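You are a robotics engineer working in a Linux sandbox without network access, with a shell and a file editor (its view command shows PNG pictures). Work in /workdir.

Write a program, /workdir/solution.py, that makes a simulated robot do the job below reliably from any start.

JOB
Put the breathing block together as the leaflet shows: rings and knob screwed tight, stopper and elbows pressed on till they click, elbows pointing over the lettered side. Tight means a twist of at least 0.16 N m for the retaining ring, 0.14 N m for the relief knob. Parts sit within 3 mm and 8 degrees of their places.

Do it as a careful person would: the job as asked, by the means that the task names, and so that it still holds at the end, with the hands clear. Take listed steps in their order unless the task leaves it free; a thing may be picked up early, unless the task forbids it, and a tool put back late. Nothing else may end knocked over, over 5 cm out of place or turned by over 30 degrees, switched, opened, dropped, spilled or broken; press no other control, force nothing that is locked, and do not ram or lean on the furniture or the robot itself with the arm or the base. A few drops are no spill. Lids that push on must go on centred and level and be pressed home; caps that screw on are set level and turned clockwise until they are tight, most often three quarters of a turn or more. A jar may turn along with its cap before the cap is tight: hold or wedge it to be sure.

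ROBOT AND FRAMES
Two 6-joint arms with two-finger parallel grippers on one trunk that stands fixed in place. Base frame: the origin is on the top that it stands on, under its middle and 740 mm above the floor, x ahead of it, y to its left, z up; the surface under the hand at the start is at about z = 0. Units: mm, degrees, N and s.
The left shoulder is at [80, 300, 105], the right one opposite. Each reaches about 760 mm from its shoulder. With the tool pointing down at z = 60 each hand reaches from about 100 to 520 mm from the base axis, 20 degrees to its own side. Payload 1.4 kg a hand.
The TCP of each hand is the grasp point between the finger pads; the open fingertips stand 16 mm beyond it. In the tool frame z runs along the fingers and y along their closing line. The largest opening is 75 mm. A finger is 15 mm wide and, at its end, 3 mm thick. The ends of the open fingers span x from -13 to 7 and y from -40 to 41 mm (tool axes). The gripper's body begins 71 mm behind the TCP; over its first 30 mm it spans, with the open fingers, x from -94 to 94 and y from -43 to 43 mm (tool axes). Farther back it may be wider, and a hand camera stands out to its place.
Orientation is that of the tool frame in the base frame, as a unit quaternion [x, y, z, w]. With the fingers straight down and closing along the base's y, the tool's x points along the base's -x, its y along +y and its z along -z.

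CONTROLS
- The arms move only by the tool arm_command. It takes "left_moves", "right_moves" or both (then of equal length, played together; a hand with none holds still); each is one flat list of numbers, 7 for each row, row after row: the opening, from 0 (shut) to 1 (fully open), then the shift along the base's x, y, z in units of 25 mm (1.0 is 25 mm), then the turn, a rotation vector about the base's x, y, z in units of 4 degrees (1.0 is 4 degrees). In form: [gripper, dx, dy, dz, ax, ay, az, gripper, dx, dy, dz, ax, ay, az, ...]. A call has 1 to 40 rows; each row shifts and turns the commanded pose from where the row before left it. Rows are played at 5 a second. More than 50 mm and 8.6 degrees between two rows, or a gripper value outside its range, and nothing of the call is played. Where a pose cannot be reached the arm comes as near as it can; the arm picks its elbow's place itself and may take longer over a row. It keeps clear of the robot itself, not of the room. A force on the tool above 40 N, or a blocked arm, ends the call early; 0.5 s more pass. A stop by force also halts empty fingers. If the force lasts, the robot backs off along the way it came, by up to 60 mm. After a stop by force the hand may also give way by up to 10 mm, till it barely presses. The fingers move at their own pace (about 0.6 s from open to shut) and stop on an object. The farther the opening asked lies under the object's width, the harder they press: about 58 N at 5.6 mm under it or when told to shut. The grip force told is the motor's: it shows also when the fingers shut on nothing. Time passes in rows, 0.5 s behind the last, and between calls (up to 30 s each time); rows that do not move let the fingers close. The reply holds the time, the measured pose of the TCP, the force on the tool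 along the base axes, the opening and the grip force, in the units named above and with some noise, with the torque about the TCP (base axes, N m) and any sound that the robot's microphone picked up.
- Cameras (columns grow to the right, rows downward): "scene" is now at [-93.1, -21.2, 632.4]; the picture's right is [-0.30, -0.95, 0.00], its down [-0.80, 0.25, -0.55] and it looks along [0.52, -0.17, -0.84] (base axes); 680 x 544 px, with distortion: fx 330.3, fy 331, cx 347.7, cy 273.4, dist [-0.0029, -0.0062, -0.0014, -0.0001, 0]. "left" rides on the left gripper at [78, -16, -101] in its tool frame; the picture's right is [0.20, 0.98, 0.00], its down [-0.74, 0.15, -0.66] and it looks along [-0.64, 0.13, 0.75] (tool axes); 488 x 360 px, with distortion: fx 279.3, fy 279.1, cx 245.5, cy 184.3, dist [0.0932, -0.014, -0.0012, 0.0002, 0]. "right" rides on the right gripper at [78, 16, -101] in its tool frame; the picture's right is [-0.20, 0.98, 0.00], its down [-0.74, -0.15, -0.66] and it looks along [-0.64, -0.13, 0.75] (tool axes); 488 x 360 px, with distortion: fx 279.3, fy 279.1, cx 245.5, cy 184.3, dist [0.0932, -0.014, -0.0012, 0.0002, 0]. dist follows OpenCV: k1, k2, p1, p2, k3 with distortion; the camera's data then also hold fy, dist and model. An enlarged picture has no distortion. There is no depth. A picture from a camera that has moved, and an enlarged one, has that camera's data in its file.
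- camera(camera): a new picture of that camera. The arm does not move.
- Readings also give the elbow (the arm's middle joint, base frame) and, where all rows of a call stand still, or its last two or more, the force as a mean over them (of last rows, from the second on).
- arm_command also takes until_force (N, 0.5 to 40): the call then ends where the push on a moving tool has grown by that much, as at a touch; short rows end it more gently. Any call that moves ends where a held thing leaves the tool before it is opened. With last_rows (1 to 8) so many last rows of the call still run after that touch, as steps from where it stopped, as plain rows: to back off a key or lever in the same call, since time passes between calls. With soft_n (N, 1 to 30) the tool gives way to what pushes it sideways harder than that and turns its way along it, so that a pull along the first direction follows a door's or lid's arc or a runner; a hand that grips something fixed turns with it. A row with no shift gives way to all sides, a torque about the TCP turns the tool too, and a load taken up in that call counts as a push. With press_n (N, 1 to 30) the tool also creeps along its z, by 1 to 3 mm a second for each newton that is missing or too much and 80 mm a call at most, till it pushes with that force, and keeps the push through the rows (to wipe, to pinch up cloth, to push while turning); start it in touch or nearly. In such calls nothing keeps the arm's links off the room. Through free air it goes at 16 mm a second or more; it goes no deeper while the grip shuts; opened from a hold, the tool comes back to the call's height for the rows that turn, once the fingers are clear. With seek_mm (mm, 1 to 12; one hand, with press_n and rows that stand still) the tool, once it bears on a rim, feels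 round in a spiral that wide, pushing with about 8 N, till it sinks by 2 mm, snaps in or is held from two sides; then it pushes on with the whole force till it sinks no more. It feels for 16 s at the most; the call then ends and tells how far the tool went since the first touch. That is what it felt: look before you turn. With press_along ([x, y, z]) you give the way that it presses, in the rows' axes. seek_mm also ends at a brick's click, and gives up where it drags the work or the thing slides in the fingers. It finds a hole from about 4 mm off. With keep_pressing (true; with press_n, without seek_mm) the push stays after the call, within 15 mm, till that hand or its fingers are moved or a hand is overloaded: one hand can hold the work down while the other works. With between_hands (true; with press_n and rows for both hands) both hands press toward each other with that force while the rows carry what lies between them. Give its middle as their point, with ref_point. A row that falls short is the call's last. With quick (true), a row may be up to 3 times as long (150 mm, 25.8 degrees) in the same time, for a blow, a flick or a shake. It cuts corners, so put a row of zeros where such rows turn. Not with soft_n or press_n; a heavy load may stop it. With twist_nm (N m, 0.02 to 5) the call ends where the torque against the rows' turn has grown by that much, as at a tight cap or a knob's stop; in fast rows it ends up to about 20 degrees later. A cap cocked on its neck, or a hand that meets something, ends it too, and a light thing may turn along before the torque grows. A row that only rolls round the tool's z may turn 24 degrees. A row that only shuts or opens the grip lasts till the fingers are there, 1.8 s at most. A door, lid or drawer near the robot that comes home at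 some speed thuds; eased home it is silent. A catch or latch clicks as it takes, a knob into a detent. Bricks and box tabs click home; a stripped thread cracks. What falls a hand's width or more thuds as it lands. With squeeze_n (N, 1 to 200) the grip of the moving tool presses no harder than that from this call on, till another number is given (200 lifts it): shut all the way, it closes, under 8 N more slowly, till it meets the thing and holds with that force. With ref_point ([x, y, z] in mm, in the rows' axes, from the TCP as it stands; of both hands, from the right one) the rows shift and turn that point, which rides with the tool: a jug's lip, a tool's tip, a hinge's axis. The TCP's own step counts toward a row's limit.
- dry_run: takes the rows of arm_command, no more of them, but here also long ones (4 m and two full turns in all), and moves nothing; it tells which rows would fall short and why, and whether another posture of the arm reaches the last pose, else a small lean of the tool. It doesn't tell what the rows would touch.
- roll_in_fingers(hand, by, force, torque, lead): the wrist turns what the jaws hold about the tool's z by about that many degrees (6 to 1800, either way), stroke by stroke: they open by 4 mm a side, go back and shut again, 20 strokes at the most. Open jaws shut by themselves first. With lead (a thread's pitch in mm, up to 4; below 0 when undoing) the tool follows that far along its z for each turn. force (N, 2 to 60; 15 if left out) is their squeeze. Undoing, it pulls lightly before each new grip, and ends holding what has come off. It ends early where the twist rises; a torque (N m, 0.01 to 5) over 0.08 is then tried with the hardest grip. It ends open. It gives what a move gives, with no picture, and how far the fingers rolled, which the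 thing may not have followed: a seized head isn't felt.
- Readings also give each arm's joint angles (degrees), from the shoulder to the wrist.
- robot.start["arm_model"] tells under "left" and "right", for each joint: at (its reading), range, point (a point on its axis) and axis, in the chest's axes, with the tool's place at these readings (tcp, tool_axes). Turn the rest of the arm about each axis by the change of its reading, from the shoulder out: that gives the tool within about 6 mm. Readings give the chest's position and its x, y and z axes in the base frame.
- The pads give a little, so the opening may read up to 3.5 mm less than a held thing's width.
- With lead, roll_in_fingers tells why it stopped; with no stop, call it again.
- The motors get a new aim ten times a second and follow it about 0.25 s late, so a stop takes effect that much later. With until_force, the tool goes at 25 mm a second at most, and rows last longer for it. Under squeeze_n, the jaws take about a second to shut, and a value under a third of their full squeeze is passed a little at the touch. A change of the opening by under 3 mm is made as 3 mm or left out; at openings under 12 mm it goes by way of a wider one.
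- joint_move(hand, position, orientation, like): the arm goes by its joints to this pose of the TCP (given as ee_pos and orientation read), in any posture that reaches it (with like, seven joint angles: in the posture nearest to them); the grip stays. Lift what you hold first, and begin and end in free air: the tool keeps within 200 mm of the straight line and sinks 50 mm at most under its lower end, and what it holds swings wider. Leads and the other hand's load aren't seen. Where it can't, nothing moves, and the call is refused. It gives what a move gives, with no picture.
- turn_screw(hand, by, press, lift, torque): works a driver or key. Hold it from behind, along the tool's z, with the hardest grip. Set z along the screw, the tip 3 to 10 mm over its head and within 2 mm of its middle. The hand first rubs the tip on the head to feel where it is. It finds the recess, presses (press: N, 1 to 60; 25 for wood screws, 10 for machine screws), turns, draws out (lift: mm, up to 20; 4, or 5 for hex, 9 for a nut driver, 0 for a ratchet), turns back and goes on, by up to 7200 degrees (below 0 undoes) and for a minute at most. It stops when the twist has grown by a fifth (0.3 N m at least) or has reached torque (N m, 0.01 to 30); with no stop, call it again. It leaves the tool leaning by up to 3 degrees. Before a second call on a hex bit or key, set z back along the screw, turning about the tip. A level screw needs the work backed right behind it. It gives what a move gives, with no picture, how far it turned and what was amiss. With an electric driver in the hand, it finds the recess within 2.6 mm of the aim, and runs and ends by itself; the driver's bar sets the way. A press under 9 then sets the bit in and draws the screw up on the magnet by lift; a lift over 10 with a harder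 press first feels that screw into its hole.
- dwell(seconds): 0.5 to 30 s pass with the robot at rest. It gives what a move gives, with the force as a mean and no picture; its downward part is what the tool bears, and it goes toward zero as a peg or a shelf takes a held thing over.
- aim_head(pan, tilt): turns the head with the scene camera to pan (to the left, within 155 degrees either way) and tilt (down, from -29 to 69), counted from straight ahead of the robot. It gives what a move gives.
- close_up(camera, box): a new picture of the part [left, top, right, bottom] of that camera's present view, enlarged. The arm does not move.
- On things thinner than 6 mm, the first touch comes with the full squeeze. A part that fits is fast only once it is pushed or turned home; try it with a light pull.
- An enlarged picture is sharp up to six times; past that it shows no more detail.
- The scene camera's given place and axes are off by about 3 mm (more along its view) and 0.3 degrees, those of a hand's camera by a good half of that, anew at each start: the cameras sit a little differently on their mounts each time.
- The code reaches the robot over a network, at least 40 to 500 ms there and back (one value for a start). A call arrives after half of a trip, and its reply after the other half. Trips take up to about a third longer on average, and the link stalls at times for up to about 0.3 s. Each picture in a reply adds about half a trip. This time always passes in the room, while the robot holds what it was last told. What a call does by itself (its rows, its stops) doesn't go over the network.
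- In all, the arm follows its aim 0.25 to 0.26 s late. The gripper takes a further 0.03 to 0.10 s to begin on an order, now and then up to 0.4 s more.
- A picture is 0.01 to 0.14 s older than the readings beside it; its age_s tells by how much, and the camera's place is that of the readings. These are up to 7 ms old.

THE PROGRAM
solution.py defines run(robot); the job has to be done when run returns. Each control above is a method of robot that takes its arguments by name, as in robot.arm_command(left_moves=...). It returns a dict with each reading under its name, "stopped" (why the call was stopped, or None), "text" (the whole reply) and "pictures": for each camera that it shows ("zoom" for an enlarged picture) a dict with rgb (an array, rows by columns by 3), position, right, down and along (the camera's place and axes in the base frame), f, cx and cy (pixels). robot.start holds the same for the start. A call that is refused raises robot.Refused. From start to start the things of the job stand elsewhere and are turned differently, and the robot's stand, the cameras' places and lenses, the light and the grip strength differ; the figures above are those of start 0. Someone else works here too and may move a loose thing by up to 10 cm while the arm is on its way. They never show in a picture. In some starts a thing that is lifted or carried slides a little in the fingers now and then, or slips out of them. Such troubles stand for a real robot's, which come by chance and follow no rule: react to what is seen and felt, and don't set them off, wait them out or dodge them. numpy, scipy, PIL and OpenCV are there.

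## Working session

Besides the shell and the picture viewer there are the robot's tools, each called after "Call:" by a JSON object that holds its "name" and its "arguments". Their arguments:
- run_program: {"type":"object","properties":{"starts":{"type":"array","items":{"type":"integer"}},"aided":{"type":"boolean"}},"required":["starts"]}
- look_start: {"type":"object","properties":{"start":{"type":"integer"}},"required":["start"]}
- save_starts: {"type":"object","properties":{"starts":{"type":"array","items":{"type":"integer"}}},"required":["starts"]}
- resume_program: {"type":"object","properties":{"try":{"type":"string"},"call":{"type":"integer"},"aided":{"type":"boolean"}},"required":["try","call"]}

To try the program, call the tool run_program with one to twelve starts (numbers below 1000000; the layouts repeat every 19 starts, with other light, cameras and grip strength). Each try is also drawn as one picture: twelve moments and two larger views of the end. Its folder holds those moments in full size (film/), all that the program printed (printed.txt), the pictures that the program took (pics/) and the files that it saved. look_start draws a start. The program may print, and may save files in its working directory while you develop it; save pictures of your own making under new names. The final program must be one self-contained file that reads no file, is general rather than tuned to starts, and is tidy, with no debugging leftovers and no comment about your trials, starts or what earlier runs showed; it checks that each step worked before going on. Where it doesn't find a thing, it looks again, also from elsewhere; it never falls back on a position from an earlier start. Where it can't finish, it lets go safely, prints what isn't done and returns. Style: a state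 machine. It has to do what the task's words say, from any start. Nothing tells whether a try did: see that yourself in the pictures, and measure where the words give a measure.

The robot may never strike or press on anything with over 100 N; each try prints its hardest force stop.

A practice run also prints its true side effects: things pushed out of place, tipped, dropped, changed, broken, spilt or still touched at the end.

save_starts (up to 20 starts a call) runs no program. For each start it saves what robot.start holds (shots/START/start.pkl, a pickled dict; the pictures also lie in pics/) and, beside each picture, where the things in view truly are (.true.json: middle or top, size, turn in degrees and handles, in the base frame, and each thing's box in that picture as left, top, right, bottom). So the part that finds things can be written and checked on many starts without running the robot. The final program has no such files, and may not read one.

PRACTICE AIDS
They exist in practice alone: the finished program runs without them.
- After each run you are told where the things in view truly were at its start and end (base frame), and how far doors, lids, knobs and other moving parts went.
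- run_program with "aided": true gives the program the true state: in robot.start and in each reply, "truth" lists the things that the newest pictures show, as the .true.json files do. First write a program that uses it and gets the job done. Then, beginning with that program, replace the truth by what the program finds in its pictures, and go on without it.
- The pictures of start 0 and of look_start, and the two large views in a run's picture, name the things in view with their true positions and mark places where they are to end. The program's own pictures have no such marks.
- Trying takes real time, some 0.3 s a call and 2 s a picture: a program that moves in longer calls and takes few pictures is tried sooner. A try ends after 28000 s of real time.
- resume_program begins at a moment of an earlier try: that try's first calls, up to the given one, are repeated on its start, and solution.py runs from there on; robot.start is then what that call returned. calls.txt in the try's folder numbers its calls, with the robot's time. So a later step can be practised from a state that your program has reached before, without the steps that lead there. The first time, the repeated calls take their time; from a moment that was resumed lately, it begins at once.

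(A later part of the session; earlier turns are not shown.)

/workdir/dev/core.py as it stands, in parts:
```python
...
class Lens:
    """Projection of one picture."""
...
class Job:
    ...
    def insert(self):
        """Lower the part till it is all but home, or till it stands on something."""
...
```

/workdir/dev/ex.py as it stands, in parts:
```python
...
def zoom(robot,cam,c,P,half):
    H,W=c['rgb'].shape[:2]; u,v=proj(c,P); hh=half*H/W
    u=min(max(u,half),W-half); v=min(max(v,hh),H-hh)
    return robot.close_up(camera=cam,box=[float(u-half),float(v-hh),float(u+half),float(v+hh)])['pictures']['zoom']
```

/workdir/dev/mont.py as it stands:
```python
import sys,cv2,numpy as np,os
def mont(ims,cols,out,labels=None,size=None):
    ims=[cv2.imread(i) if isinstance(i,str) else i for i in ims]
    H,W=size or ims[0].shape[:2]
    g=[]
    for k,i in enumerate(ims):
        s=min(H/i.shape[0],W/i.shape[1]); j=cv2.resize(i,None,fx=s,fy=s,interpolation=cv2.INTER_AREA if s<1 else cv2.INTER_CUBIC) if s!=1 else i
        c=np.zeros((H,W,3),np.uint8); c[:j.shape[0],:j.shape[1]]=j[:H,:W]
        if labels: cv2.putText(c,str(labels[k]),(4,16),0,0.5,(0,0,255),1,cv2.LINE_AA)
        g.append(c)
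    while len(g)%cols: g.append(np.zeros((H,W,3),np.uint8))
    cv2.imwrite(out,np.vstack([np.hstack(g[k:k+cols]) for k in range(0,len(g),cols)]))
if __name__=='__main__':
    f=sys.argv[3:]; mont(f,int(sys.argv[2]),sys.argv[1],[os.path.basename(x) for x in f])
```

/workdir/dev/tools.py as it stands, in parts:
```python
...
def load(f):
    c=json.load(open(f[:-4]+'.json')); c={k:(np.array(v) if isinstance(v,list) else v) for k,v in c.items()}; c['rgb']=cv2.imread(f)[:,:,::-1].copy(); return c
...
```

View /workdir/tmp/m.png

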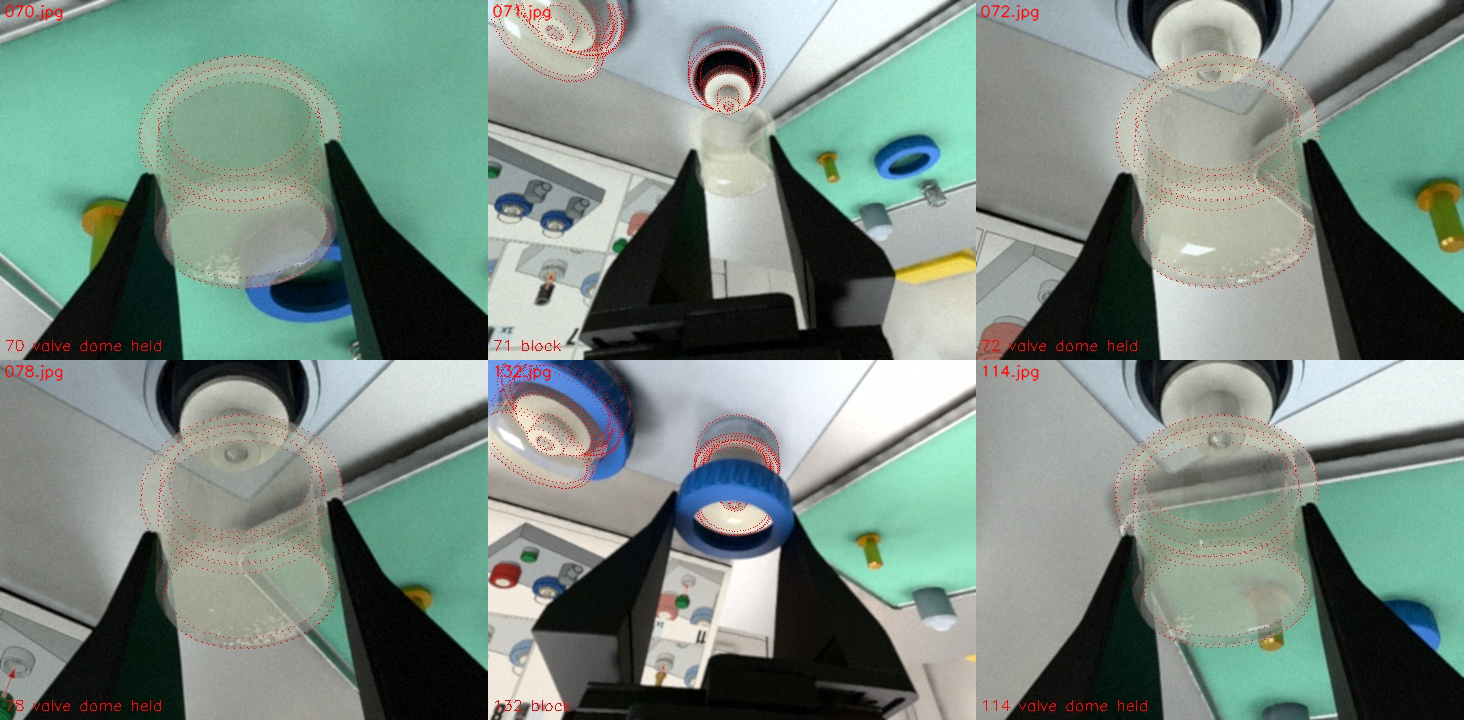

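```bash
cd /workdir; sed -n 784,870p runs/027_start67/notes.txt | grep -v "held" | cut -c1-110; cat > tmp/mer.py <<'E'
import glob,re,collections,numpy as np
D=collections.defaultdict(list)
for f in glob.glob('runs/02[1-9]*/notes.txt')+glob.glob('runs/03*/notes.txt'):
    kind=None
    for l in open(f):
        w=l.split()
        if not w: continue
        if w[0]=='PLAN': kind=w[2]
        if w[0] in('part','held','block','check') and '#' in w[-1]:
            m=max(map(float,re.findall(r'-?\d+\.\d+',l.split('[')[0]))); v=list(map(float,l.split('[')[1].split(']')[0].split()))
            D[w[0],kind if w[0]!='block' else ''].append((m,f.split('/')[1][1:].replace('start','')+w[-1],max(map(abs,v))))
for k in sorted(D):
    a=sorted(D[k]); print(k,len(a),'med %.2f'%a[len(a)//2][0],' '.join('%.2f(%.0f)'%(m,d) for m,n,d in a[:7]))
E
python3 tmp/mer.py
```

```text
CARRY call 763 t 1611.30 real 1975 cpu 93 mb 309
    miss [0.7 2.1 -4.2] z 101.67 F [4.0 -6.2 2.2] w 19.00  
  block 0.33 [1.6 0.1 1.5 -0.3 -0.2 -0.1] foot [-1.9 -1.1 79.3] #163
ALIGN call 766 t 1619.00 real 1985 cpu 93 mb 309
    [0.0 0.6 77.3] F [2.5 -6.4 1.6] M 0.05 spin 30 w 19.00  
  block 0.34 [0.7 -0.3 0.4 -0.2 -0.2 0.1] foot [-0.3 -0.1 76.9] #166
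    [0.6 0.8 74.7] F [2.6 -6.1 2.1] M -0.01 spin 30 w 19.00  
  block 0.33 [-0.9 -0.0 -0.1 -0.1 -0.1 -0.2] foot [0.6 1.8 74.7] #168
INSERT call 772 t 1624.40 real 1991 cpu 94 mb 309
    [1.4 1.6 72.5] F [2.8 -4.1 4.5] M 0.01 spin 30 w 19.00  
>> Lifting to try again: the relief spring stands 28 mm high.
    [0.8 1.0 87.7] F [-2.8 6.5 -2.3] M 0.07 spin 30 w 19.00  
ALIGN call 775 t 1629.40 real 1998 cpu 94 mb 309
    [-2.0 -1.7 75.5] F [3.5 -6.9 1.2] M 0.02 spin 30 w 19.00  
    [1.4 0.5 80.6] F [2.9 -4.6 1.9] M 0.01 spin 30 w 19.00  
  block 0.35 [-1.0 -1.1 -0.3 0.0 -0.1 -0.2] foot [0.3 1.6 80.9] #171
    [-0.6 -1.5 73.3] F [0.5 -0.4 -0.8] M -0.02 spin 30 w 19.00  
  block 0.33 [0.5 0.0 0.4 -0.0 0.0 0.2] foot [-0.7 -2.1 72.9] #173
INSERT call 782 t 1635.60 real 2006 cpu 94 mb 309
    [2.9 0.6 72.5] F [2.7 -4.4 2.6] M 0.00 spin 30 w 19.00  
>> Lifting to try again: the relief spring stands 29 mm high.
    [2.9 0.5 88.5] F [-3.5 5.4 -1.6] M 0.01 spin 30 w 19.00  
ALIGN call 785 t 1640.80 real 2014 cpu 94 mb 309
    [-2.7 -2.2 74.7] F [3.8 -6.9 0.7] M 0.01 spin 30 w 19.00  
    [-1.0 -0.6 77.2] F [0.5 0.3 -1.9] M 0.00 spin 30 w 19.00  
  block 0.33 [0.5 0.6 0.2 0.1 -0.1 -0.0] foot [-0.2 -0.7 77.0] #176
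    [-1.4 -1.1 74.3] F [-1.3 2.2 -1.9] M 0.01 spin 30 w 19.00  
  block 0.33 [0.1 0.4 -1.1 0.0 -0.1 0.1] foot [-1.1 -1.2 75.4] #178
INSERT call 792 t 1646.90 real 2022 cpu 95 mb 309
    [0.5 -0.1 73.1] F [-1.8 1.6 0.8] M 0.01 spin 30 w 19.00  
>> Lifting to try again: the relief spring stands 29 mm high.
    [2.4 1.9 89.1] F [-3.8 5.6 -3.0] M 0.01 spin 30 w 19.00  
ALIGN call 795 t 1652.20 real 2027 cpu 95 mb 309
    [-1.0 0.8 76.7] F [1.8 -2.1 0.9] M 0.00 spin 30 w 19.00  
    [0.3 1.7 78.7] F [1.9 -2.2 0.7] M 0.03 spin 30 w 19.00  
  block 0.34 [-0.6 -0.9 0.3 -0.1 0.0 -0.2] foot [-0.5 2.5 78.4] #181
    [-0.0 -0.2 74.3] F [3.3 -6.3 1.5] M 0.02 spin 30 w 19.00  
  block 0.32 [-0.6 0.7 0.6 0.0 0.1 -0.1] foot [0.4 0.2 73.8] #183
INSERT call 802 t 1658.20 real 2035 cpu 96 mb 309
    [2.1 1.2 72.8] F [2.6 -4.6 2.6] M 0.06 spin 30 w 19.00  
>> Lifting to try again: the relief spring stands 29 mm high.
    [3.9 2.3 88.8] F [-2.9 5.2 -1.8] M 0.04 spin 30 w 19.00  
ALIGN call 805 t 1663.40 real 2042 cpu 96 mb 309
    [-2.7 -0.2 75.7] F [3.4 -4.8 1.1] M 0.09 spin 30 w 19.00  
    [-0.6 1.9 79.0] F [1.5 -4.5 1.0] M 0.02 spin 30 w 19.00  
  block 0.35 [0.9 -0.5 -0.0 -0.1 -0.0 -0.0] foot [-0.9 1.1 79.0] #186
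    [-1.6 0.7 73.2] F [2.7 -6.1 1.7] M 0.02 spin 30 w 19.00  
  block 0.34 [-0.0 0.3 0.0 -0.0 0.1 0.2] foot [-1.6 0.6 73.2] #188
INSERT call 812 t 1669.40 real 2052 cpu 97 mb 309
    [0.8 1.3 72.0] F [2.7 -4.0 3.9] M -0.01 spin 30 w 19.00  
>> Lifting to try again: the relief spring stands 28 mm high.
    [1.1 1.6 88.5] F [-3.3 5.9 -2.8] M 0.01 spin 30 w 19.00  
ALIGN call 815 t 1674.90 real 2060 cpu 97 mb 309
    [-1.4 -2.2 76.7] F [3.8 -5.6 1.5] M -0.05 spin 30 w 19.00  
    [2.0 -0.2 82.0] F [-1.8 4.3 -1.9] M 0.00 spin 30 w 19.00  
    [0.0 -1.9 77.9] F [1.9 -4.2 1.4] M -0.05 spin 30 w 19.00  
  block 0.33 [-0.6 -0.3 -0.5 0.0 -0.1 -0.1] foot [-0.1 -1.0 78.4] #191
    [0.5 -0.8 74.4] F [1.6 -4.1 2.0] M -0.01 spin 30 w 19.00  
  block 0.33 [0.6 -0.3 0.5 -0.0 -0.0 0.1] foot [0.1 -1.4 74.0] #193
INSERT call 823 t 1682.30 real 2070 cpu 97 mb 309
    [-0.4 -1.1 68.4] F [2.2 -4.4 0.9] M -0.01 spin 30 w 19.00  
    [-0.8 -1.3 61.0] F [2.9 -5.6 0.6] M 0.03 spin 30 w 19.00  
    [-1.5 -1.2 56.2] F [3.2 -5.3 1.6] M 0.02 spin 30 w 19.00  
    [-1.3 -1.1 51.1] F [2.8 -4.1 0.2] M 0.02 spin 30 w 19.00  
    [-0.5 -1.0 47.3] F [1.1 -3.7 1.0] M 0.02 spin 30 w 19.00  
RELEASE call 828 t 1693.30 real 2087 cpu 97 mb 309
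CHECK call 830 t 1697.30 real 2091 cpu 97 mb 309
  block 0.38 [-0.6 0.5 -1.0 0.0 0.0 -0.0] foot  #194
>> The relief spring is on the relief port.
('block', '') 1741 med 0.43 0.19(1) 0.20(3) 0.21(0) 0.22(1) 0.22(1) 0.22(0) 0.23(0)
('check', 'disc') 57 med 0.90 0.78(0) 0.80(1) 0.81(0) 0.82(0) 0.83(1) 0.83(1) 0.83(1)
('check', 'dome') 49 med 1.08 0.73(2) 0.75(1) 0.76(1) 0.81(0) 0.82(1) 0.83(1) 0.86(1)
('check', 'elbow') 49 med 1.01 0.71(1) 0.72(2) 0.82(0) 0.82(0) 0.85(1) 0.85(0) 0.85(2)
('check', 'knob') 24 med 1.10 0.95(0) 0.99(1) 1.00(0) 1.03(1) 1.06(1) 1.06(1) 1.07(0)
('check', 'poppet') 24 med 1.08 0.81(1) 0.84(1) 0.92(1) 0.93(0) 0.94(0) 0.95(0) 1.01(0)
('check', 'ring') 48 med 0.90 0.73(1) 0.73(1) 0.74(0) 0.75(1) 0.76(1) 0.77(1) 0.77(1)
('check', 'seat') 63 med 1.01 0.84(0) 0.85(1) 0.88(1) 0.88(0) 0.88(1) 0.88(0) 0.89(1)
('check', 'sensor') 48 med 1.09 0.86(1) 0.92(1) 0.93(1) 0.93(1) 0.95(1) 0.96(1) 0.96(1)
('check', 'spring') 24 med 1.18 0.98(1) 0.99(1) 1.04(1) 1.08(1) 1.12(1) 1.13(1) 1.14(1)
('check', 'stopper') 23 med 1.02 0.81(1) 0.91(0) 0.92(1) 0.94(0) 0.95(1) 0.96(1) 0.96(1)
('held', 'disc') 249 med 0.91 0.68(170) 0.68(1) 0.70(167) 0.70(0) 0.71(170) 0.71(170) 0.72(0)
('held', 'dome') 235 med 0.92 0.38(0) 0.39(0) 0.40(0) 0.41(0) 0.42(0) 0.42(0) 0.44(0)
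('held', 'elbow') 238 med 0.99 0.62(0) 0.67(1) 0.68(0) 0.68(1) 0.69(0) 0.69(0) 0.69(1)
('held', 'knob') 108 med 1.22 0.99(0) 1.01(0) 1.03(0) 1.07(170) 1.07(0) 1.08(172) 1.08(0)
('held', 'poppet') 101 med 1.19 0.79(1) 0.94(0) 0.95(0) 0.98(1) 0.99(0) 0.99(0) 1.02(1)
('held', 'ring') 212 med 0.97 0.70(0) 0.74(1) 0.75(0) 0.77(0) 0.77(0) 0.77(0) 0.78(0)
('held', 'seat') 267 med 0.93 0.60(0) 0.62(0) 0.66(0) 0.67(0) 0.69(164) 0.69(0) 0.69(0)
('held', 'sensor') 211 med 1.12 0.86(1) 0.89(1) 0.94(165) 0.94(165) 0.94(1) 0.95(1) 0.96(165)
('held', 'spring') 124 med 1.13 0.79(0) 0.83(0) 0.83(0) 0.83(0) 0.83(0) 0.84(0) 0.84(0)
('held', 'stopper') 172 med 1.00 0.73(3) 0.74(167) 0.74(0) 0.77(0) 0.78(0) 0.79(0) 0.79(0)
('part', 'disc') 197 med 0.85 0.00(0) 0.00(0) 0.00(0) 0.04(17) 0.08(12) 0.09(2) 0.09(7)
('part', 'dome') 166 med 1.00 0.06(14) 0.09(10) 0.12(12) 0.13(17) 0.14(14) 0.15(8) 0.16(15)
('part', 'elbow') 133 med 0.93 0.03(16) 0.06(11) 0.19(18) 0.64(4) 0.65(1) 0.67(4) 0.69(0)
('part', 'knob') 62 med 1.13 0.94(1) 0.96(2) 0.98(0) 0.99(1) 1.00(3) 1.02(2) 1.02(2)
('part', 'poppet') 54 med 1.14 0.91(3) 0.93(3) 0.93(1) 0.98(2) 0.98(1) 1.00(3) 1.01(3)
('part', 'ring') 134 med 1.00 0.21(3) 0.22(4) 0.22(3) 0.35(2) 0.67(1) 0.68(1) 0.70(3)
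('part', 'seat') 175 med 1.08 0.06(17) 0.07(16) 0.10(13) 0.55(2) 0.55(1) 0.58(1) 0.63(1)
('part', 'sensor') 111 med 1.12 0.02(14) 0.76(2) 0.79(1) 0.81(1) 0.82(6) 0.83(1) 0.84(1)
('part', 'spring') 50 med 1.00 0.73(1) 0.74(1) 0.78(1) 0.79(0) 0.81(1) 0.82(7) 0.86(4)
('part', 'stopper') 68 med 0.89 0.61(1) 0.61(5) 0.61(1) 0.68(1) 0.69(1) 0.69(1) 0.70(0)
```

```bash
cd /workdir; d=runs/027_start38/ov; e=runs/027_start47/ov; python3 dev/mont.py tmp/m.png 4 $d/049.jpg $d/050.jpg $d/057.jpg $d/058.jpg $e/091.jpg $e/095.jpg $e/096.jpg $e/102.jpg;  grep -v "^  recon\|mounted" runs/027_start47/notes.txt | awk '/call 232/,/call 392/' | cut -c1-170 | grep -v "^SURVEY\|^CHOOSE\|^RECOVER" | head -90
```

```text
CARRY call 232 t 456.40 real 527 cpu 62 mb 307
    miss [0.3 0.4 0.0] z 135.68 F [0.4 0.2 -0.2] w 0.80 stopped in row 6 (left hand): the held thing left the tool; the commanded pose is now the measured one 
>> CARRY: stopped in row 6 (left hand): the held thing left the tool; the commanded pose is now the measured one
  block [304.7 -41.5] -168.12 2 True views 3 weak [('valve dome', 1.13, 180, None), ('valve dome', 1.11, 180, None)] lack []
  PLAN valve dome right cost 40.56 at [279.5 192.6 26.5] turn 250 tilt 52.50 None lean 179.79 [280.0 -400.0 28.8] 99.13
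APPROACH call 240 t 472.20 real 581 cpu 87 mb 307
  part 1.14 [-4.8 -2.0 1.5 0.4 0.2 0.0] #60
  part 0.91 [0.5 -1.0 -0.1 -0.1 0.0 0.0] #61
GRASP call 245 t 510.80 real 603 cpu 87 mb 307
    miss [1.0 1.1 1.5] z 48.58 F [0.4 0.1 1.4] w 55.80  
    miss [1.1 1.2 1.4] z 39.20 F [0.6 -0.1 1.9] w 55.80  
    miss [1.1 1.1 1.4] z 36.19 F [-0.7 -0.3 1.4] w 55.80  
    miss [1.1 1.0 0.8] z 35.66 F [-1.3 -1.3 0.5] w 43.70  
LIFT call 249 t 517.40 real 608 cpu 87 mb 307
  held 0.61 0.28 0.61 0.30 [3.8 0.5 -1.8 -0.7 -0.9 0.0] w 43.70 #62
SET_DOWN call 251 t 519.30 real 612 cpu 88 mb 307
    miss [-3.8 4.5 -2.7] z 38.80 F [-1.4 0.0 -0.9] w 43.70  
  held 0.74 0.35 0.75 0.33 [-4.0 -1.0 1.0 -0.2 0.4 -0.0] w 43.70 #63
    miss [0.5 2.0 -1.2] z 36.17 F [0.8 0.6 0.3] w 43.70  
    miss [0.3 0.4 -0.2] z 35.13 F [-1.1 -0.3 1.2] w 43.70  
    miss [0.3 -0.7 -0.0] z 33.82 F [-2.3 0.4 -0.7] w 43.70  
    miss [0.3 -0.6 -0.4] z 31.92 F [-2.4 0.1 1.1] w 43.70  
    miss [0.3 -0.7 0.2] z 31.06 F [-0.7 -0.1 1.3] w 43.70  
    miss [0.4 -0.8 1.1] z 30.42 F [-0.3 0.8 2.4] w 43.70  
    miss [0.0 -1.3 1.9] z 29.78 F [-0.2 1.0 2.4] w 43.70  
    miss [-0.2 -1.5 1.9] z 28.32 F [-0.9 2.1 3.5] w 43.70  
    miss [-0.8 -2.2 3.4] z 28.34 F [1.8 1.2 6.4] w 43.70  
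    miss [0.8 -2.5 2.1] z 26.97 F [-1.6 -0.5 0.1] w 52.60  
    miss [0.6 -2.5 1.9] z 66.61 F [0.4 0.3 -1.6] w 52.60  
>> The valve dome is put down for a new grip.
    miss [0.3 8.7 2.5] z 185.25 F [2.7 2.6 -1.3] w 52.60  
  block [304.7 -41.5] -168.12 2 True views 3 weak [('valve dome', 1.12, 180, None), ('valve dome', 0.66, 0, None)] lack []
SEARCH call 270 t 555.40 real 722 cpu 128 mb 307
    miss [-2.7 4.0 -0.0] z 182.72 F [4.4 2.4 -2.4] w 52.60  
    miss [-2.2 -3.7 -2.6] z 109.43 F [-0.1 1.0 -0.3] w 46.40  
    miss [0.1 5.0 0.3] z 114.06 F [-0.8 0.0 0.6] w 46.40  
    miss [-1.5 2.4 3.5] z 184.01 F [4.1 -2.3 -2.9] w 46.40  
    miss [4.0 1.8 -1.0] z 181.66 F [-0.8 -1.2 1.1] w 52.60  
    miss [-4.3 0.1 -1.9] z 114.74 F [-1.4 1.5 0.2] w 52.60  
  PLAN valve dome right cost 22.88 at [204.1 -386.2 24.3] turn 180 tilt 25.00 None lean 80.44 [280.0 -400.0 26.5] 0.00
APPROACH call 331 t 937.40 real 1126 cpu 263 mb 307
  part 0.15 [2.8 2.4 7.8 0.1 -0.8 1.5] #86
>> APPROACH: the valve dome is not where it was
  block [304.7 -41.5] -168.13 2 True views 3 weak [('valve dome', 1.1, 180, None), ('valve dome', 0.66, 0, None)] lack []
  PLAN valve dome right cost 2.60 at [382.6 -52.8 77.2] turn 240 tilt 17.50 INSP valve lean 0.00
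APPROACH call 340 t 960.90 real 1191 cpu 304 mb 307
    miss [-1.3 5.1 -0.9] z 120.52 F [-3.4 -1.7 -0.6] w 66.70  
  part 0.48 [3.8 -1.5 -3.8 0.4 0.4 0.0] #91
>> APPROACH: the valve dome is not where it was
    miss [-4.0 5.0 2.6] z 185.30 F [1.7 0.3 -0.6] w 66.70  
  block [304.7 -41.5] -168.12 2 True views 3 weak [('valve dome', 1.11, 180, None), ('valve dome', 0.7, -180, None)] lack []
  PLAN valve dome right cost 43.13 at [386.4 -60.5 58.2] turn 250 tilt 57.50 None lean -179.64 [280.0 -400.0 28.8] 99.13
APPROACH call 351 t 1016.40 real 1255 cpu 329 mb 307
  part 0.58 [0.3 -1.5 -12.9 2.1 -1.5 -0.0] #95
  part 0.65 [0.8 3.6 -1.7 -0.7 0.3 0.0] #96
GRASP call 357 t 1054.50 real 1276 cpu 330 mb 307
    miss [0.7 -1.5 -0.0] z 63.49 F [0.4 -0.2 0.5] w 55.80  
    miss [0.2 -1.0 0.3] z 54.26 F [-2.2 -1.2 0.6] w 55.80  
    miss [0.7 0.0 0.9] z 51.85 F [-0.3 -0.7 2.1] w 55.80  
    miss [-0.4 0.2 0.2] z 51.22 F [-5.6 -2.9 2.1] w 46.00  
LIFT call 361 t 1061.00 real 1282 cpu 330 mb 307
    miss [0.4 -0.6 0.0] z 91.42 F [-0.4 0.0 -0.1] w 15.20 stopped in row 6 (right hand): the held thing left the tool; the commanded pose is now the measured one 
>> LIFT: stopped in row 6 (right hand): the held thing left the tool; the commanded pose is now the measured one
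    miss [-2.1 5.0 2.1] z 184.81 F [2.3 1.8 -1.8] w 54.60  
  block [304.1 -44.0] -169.39 2 True views 3 weak [('valve dome', 1.14, 180, None), ('valve dome', 0.61, 0, None)] lack []
  PLAN valve dome right cost 2.04 at [302.4 -72.7 79.2] turn 230 tilt 10.00 EXP valve lean 0.00
APPROACH call 371 t 1079.60 real 1352 cpu 370 mb 307
    miss [4.0 2.1 -1.0] z 122.40 F [-2.3 -2.0 -1.6] w 67.50  
  part 0.48 [5.7 -4.4 -5.9 -1.8 0.8 0.0] #101
>> APPROACH: the valve dome is not where it was
    miss [6.9 3.2 2.5] z 185.28 F [3.0 3.6 -2.0] w 67.50  
  block [304.0 -44.0] -169.39 2 True views 3 weak [('valve dome', 1.13, 180, None), ('valve dome', 0.79, 180, None)] lack []
  PLAN valve dome right cost 44.78 at [300.3 -72.7 58.3] turn 170 tilt 55.00 None lean 179.92 [280.0 -400.0 28.8] 99.13
APPROACH call 380 t 1132.40 real 1393 cpu 380 mb 307
  part 0.67 [2.7 0.7 -14.9 -0.7 -1.2 0.0] #102
  part 0.79 [-3.9 -3.0 -4.1 -0.2 -0.0 -0.0] #103
GRASP call 385 t 1154.10 real 1406 cpu 381 mb 307
    miss [-1.7 -0.2 -3.0] z 55.79 F [1.9 1.5 0.1] w 56.60  
    miss [-1.5 -0.1 -0.7] z 48.63 F [-1.1 -0.5 1.5] w 56.60  
    miss [-0.7 1.6 0.1] z 46.43 F [-0.1 0.0 2.0] w 56.60  
    miss [-0.1 2.4 0.0] z 46.38 F [-0.8 -2.0 2.6] w 44.90  
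LIFT call 389 t 1160.90 real 1413 cpu 381 mb 307
    miss [-0.5 0.4 -0.0] z 76.01 F [0.0 -1.9 -1.7] w 23.80 stopped in row 5 (right hand): the held thing left the tool; the commanded pose is now the measured one 
>> LIFT: stopped in row 5 (right hand): the held thing left the tool; the commanded pose is now the measured one
  block [303.5 -44.2] -169.44 2 True views 3 weak [('valve dome', 1.13, 180, None), ('valve dome', 0.63, 0, None)] lack []
SEARCH call 399 t 1178.50 real 1469 cpu 422 mb 307
    miss [-2.2 -2.6 -2.9] z 177.42 F [-0.2 -0.6 0.8] w 46.40  
    miss [-4.4 -1.4 -4.0] z 176.37 F [3.5 -2.1 -2.9] w 46.40  
    miss [-3.4 0.1 2.6] z 130.69 F [-0.8 0.0 1.2] w 53.80  
    miss [-0.7 3.7 -2.5] z 180.23 F [4.1 2.4 -2.4] w 53.80  
```

View /workdir/tmp/m.png

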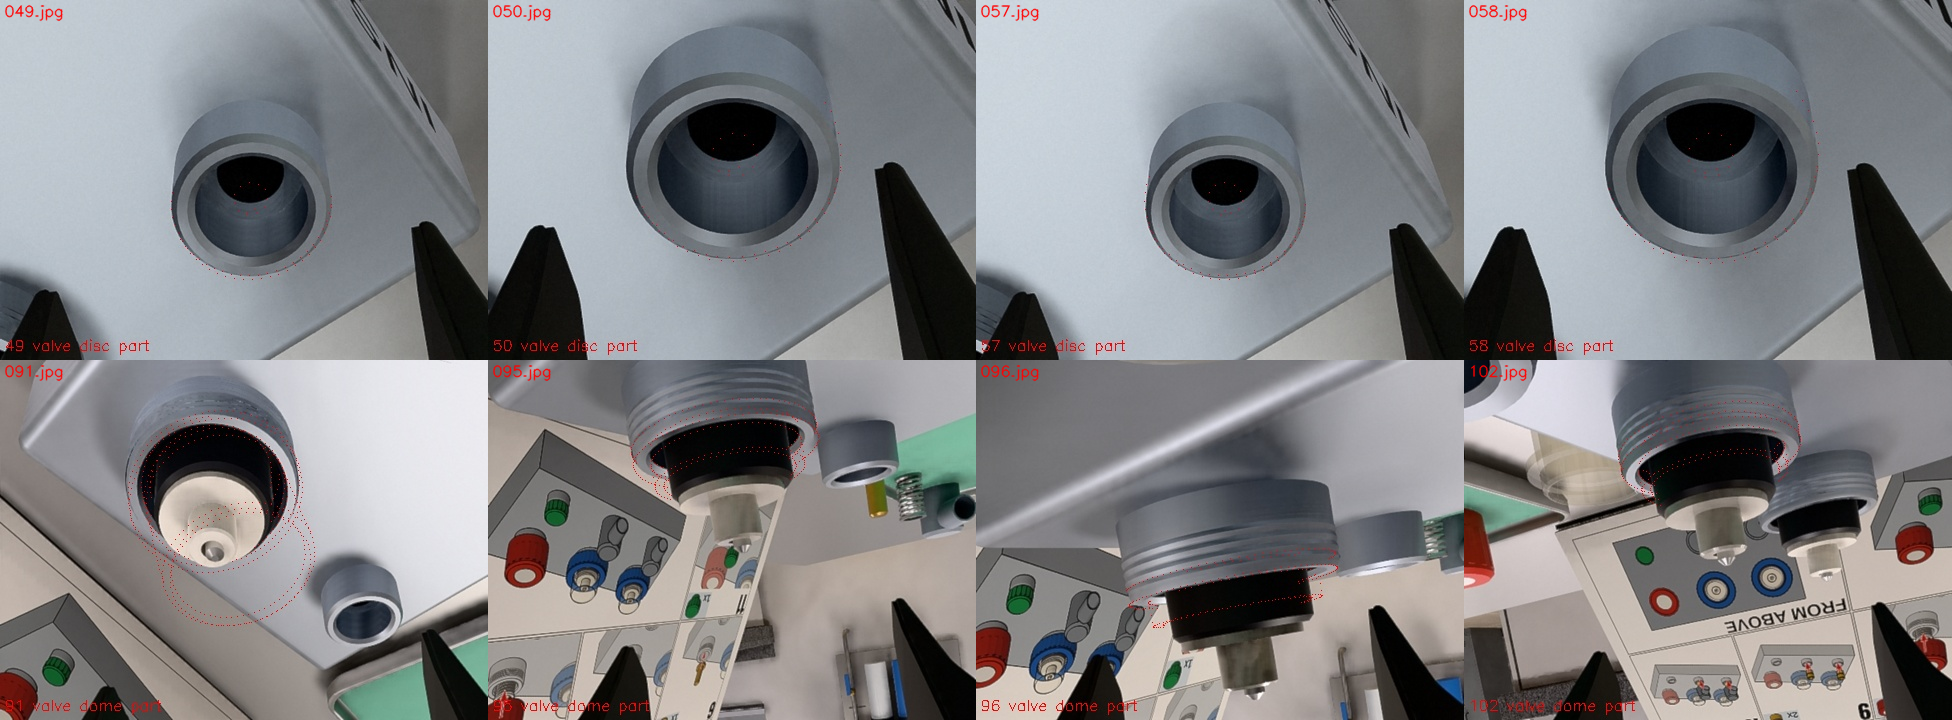

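```bash
cd /workdir; cat dev/tools.py | head -40; cat > tmp/df1.py <<'E'
import sys; sys.path.insert(0,'dev')
from core import *
from tools import *
import json
def scenes(run):
    o=[]
    for f in sorted(glob.glob('runs/%s/pics/*zoom.json'%run),key=lambda f:int(f.split('/')[-1].split('_')[0])):
        j=json.load(open(f))
        if j['position'][2]>550: o.append(f[:-4]+'png')
    return o
if __name__=='__main__':
    for run in sys.argv[1:]:
        print(run,[f.split('/')[-1].split('_')[0] for f in scenes(run)])
E
python3 tmp/df1.py 027_start38 027_start47 027_start46 | tr -d "'," | cut -c1-600
```

```text
import json, cv2, numpy as np, glob, pickle, time, sys, os
from mont import mont
np.set_printoptions(precision=2,suppress=True,linewidth=220)
def load(f):
    c=json.load(open(f[:-4]+'.json')); c={k:(np.array(v) if isinstance(v,list) else v) for k,v in c.items()}; c['rgb']=cv2.imread(f)[:,:,::-1].copy(); return c
def draw(rgb,uv,col=(0,0,255),im=None,k=2):
    if im is None: im=cv2.resize(rgb[:,:,::-1],None,fx=k,fy=k,interpolation=cv2.INTER_CUBIC)
    for u,v in uv:
        x,y=int(round((u+.5)*k-.5)),int(round((v+.5)*k-.5))
        if 0<=x<im.shape[1] and 0<=y<im.shape[0]:
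            if k>1: cv2.circle(im,(x,y),1,col,-1)
            else: im[y,x]=col
    return im
027_start38 [012 014 015 037 038 039 060 061 062 096 097 098 132 133 134 157 158 159 180 181 182 216 217 218 235 236 237 253 254 255 265 266 267 277 278 279 289 290 291 315 316 317 328 329 330 346 347 348 422 423 424]
027_start47 [009 011 012 033 034 035 057 058 059 093 094 095 124 125 126 160 161 162 194 195 196 229 230 231 252 253 254 272 273 274 304 305 306 383 384 385 395 396 397 416 417 418 426 427 428 446 447 448 523 524 525]
027_start46 [009 011 012 033 034 035 057 058 059 093 094 095 128 129 130 162 163 164 185 187 188 219 220 221 252 253 255 275 276 277 285 286 287 288 290 291 292 293 294 295 296 297 298 299 363 364 365 366 367 368 369 370 371 372 373 374 375 376 520 521 522 523 524 525 526 527 528 529 530 531 532 533 677 678 679 680 681 682 683 684 685 686 687 688 689 690 711 712 713 714 715 716 717 718 719 720 721 722 723 724 753 754 755]
```

```bash
cd /workdir; cat > tmp/df2.py <<'E'
import sys; sys.path.insert(0,'dev')
from core import *
from tools import *
def P(run,n): return load(glob.glob('runs/027_start%d/pics/%03d_*.png'%(run,n))[0])
def K(l): return np.array([[l.focal[0],0,l.centre[0]],[0,l.focal[1],l.centre[1]],[0,0,1]])@l.place[:3,:3].T
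ims=[]
for run,a,b in ((47,254,274),(47,194,229),(38,157,180),(46,252,275)):
    A,B=P(run,a),P(run,b); H=K(Lens(B))@inv(K(Lens(A)))
    W=cv2.warpPerspective(A['rgb'].astype(np.float32),H,tuple(Lens(B).size),borderMode=cv2.BORDER_REPLICATE)
    d=B['rgb']-W; print(A['rgb'].shape,A['f'],np.median(d,(0,1)),np.median(abs(d)))
    d=cv2.GaussianBlur(d,(0,0),4)
    print(np.quantile(norm(d,axis=2),[.5,.9,.99,.999,1]))
    ims.append(np.vstack([B['rgb'][:,:,::-1],np.clip(128+8*d,0,255).astype(np.uint8)[:,:,::-1]]))
cv2.imwrite('tmp/m.png',cv2.resize(np.hstack(ims),None,fx=.72,fy=.72,interpolation=cv2.INTER_AREA))
E
python3 tmp/df2.py
```

```text
(545, 680, 3) 1143.1 [0. 0. 0.] 2.0
[0.42 0.9  1.4  1.82 2.7 ]
(545, 680, 3) 1092.2 [0. 0. 0.] 2.0
[  0.43   0.95   2.   113.72 150.02]
(545, 680, 3) 1138.4 [0. 0. 0.] 0.6875
[  0.26   1.23  10.26 125.51 189.03]
(545, 680, 3) 1095.6 [0. 0. 0.] 2.0
[  0.5    1.15  49.25  82.85 121.28]
```

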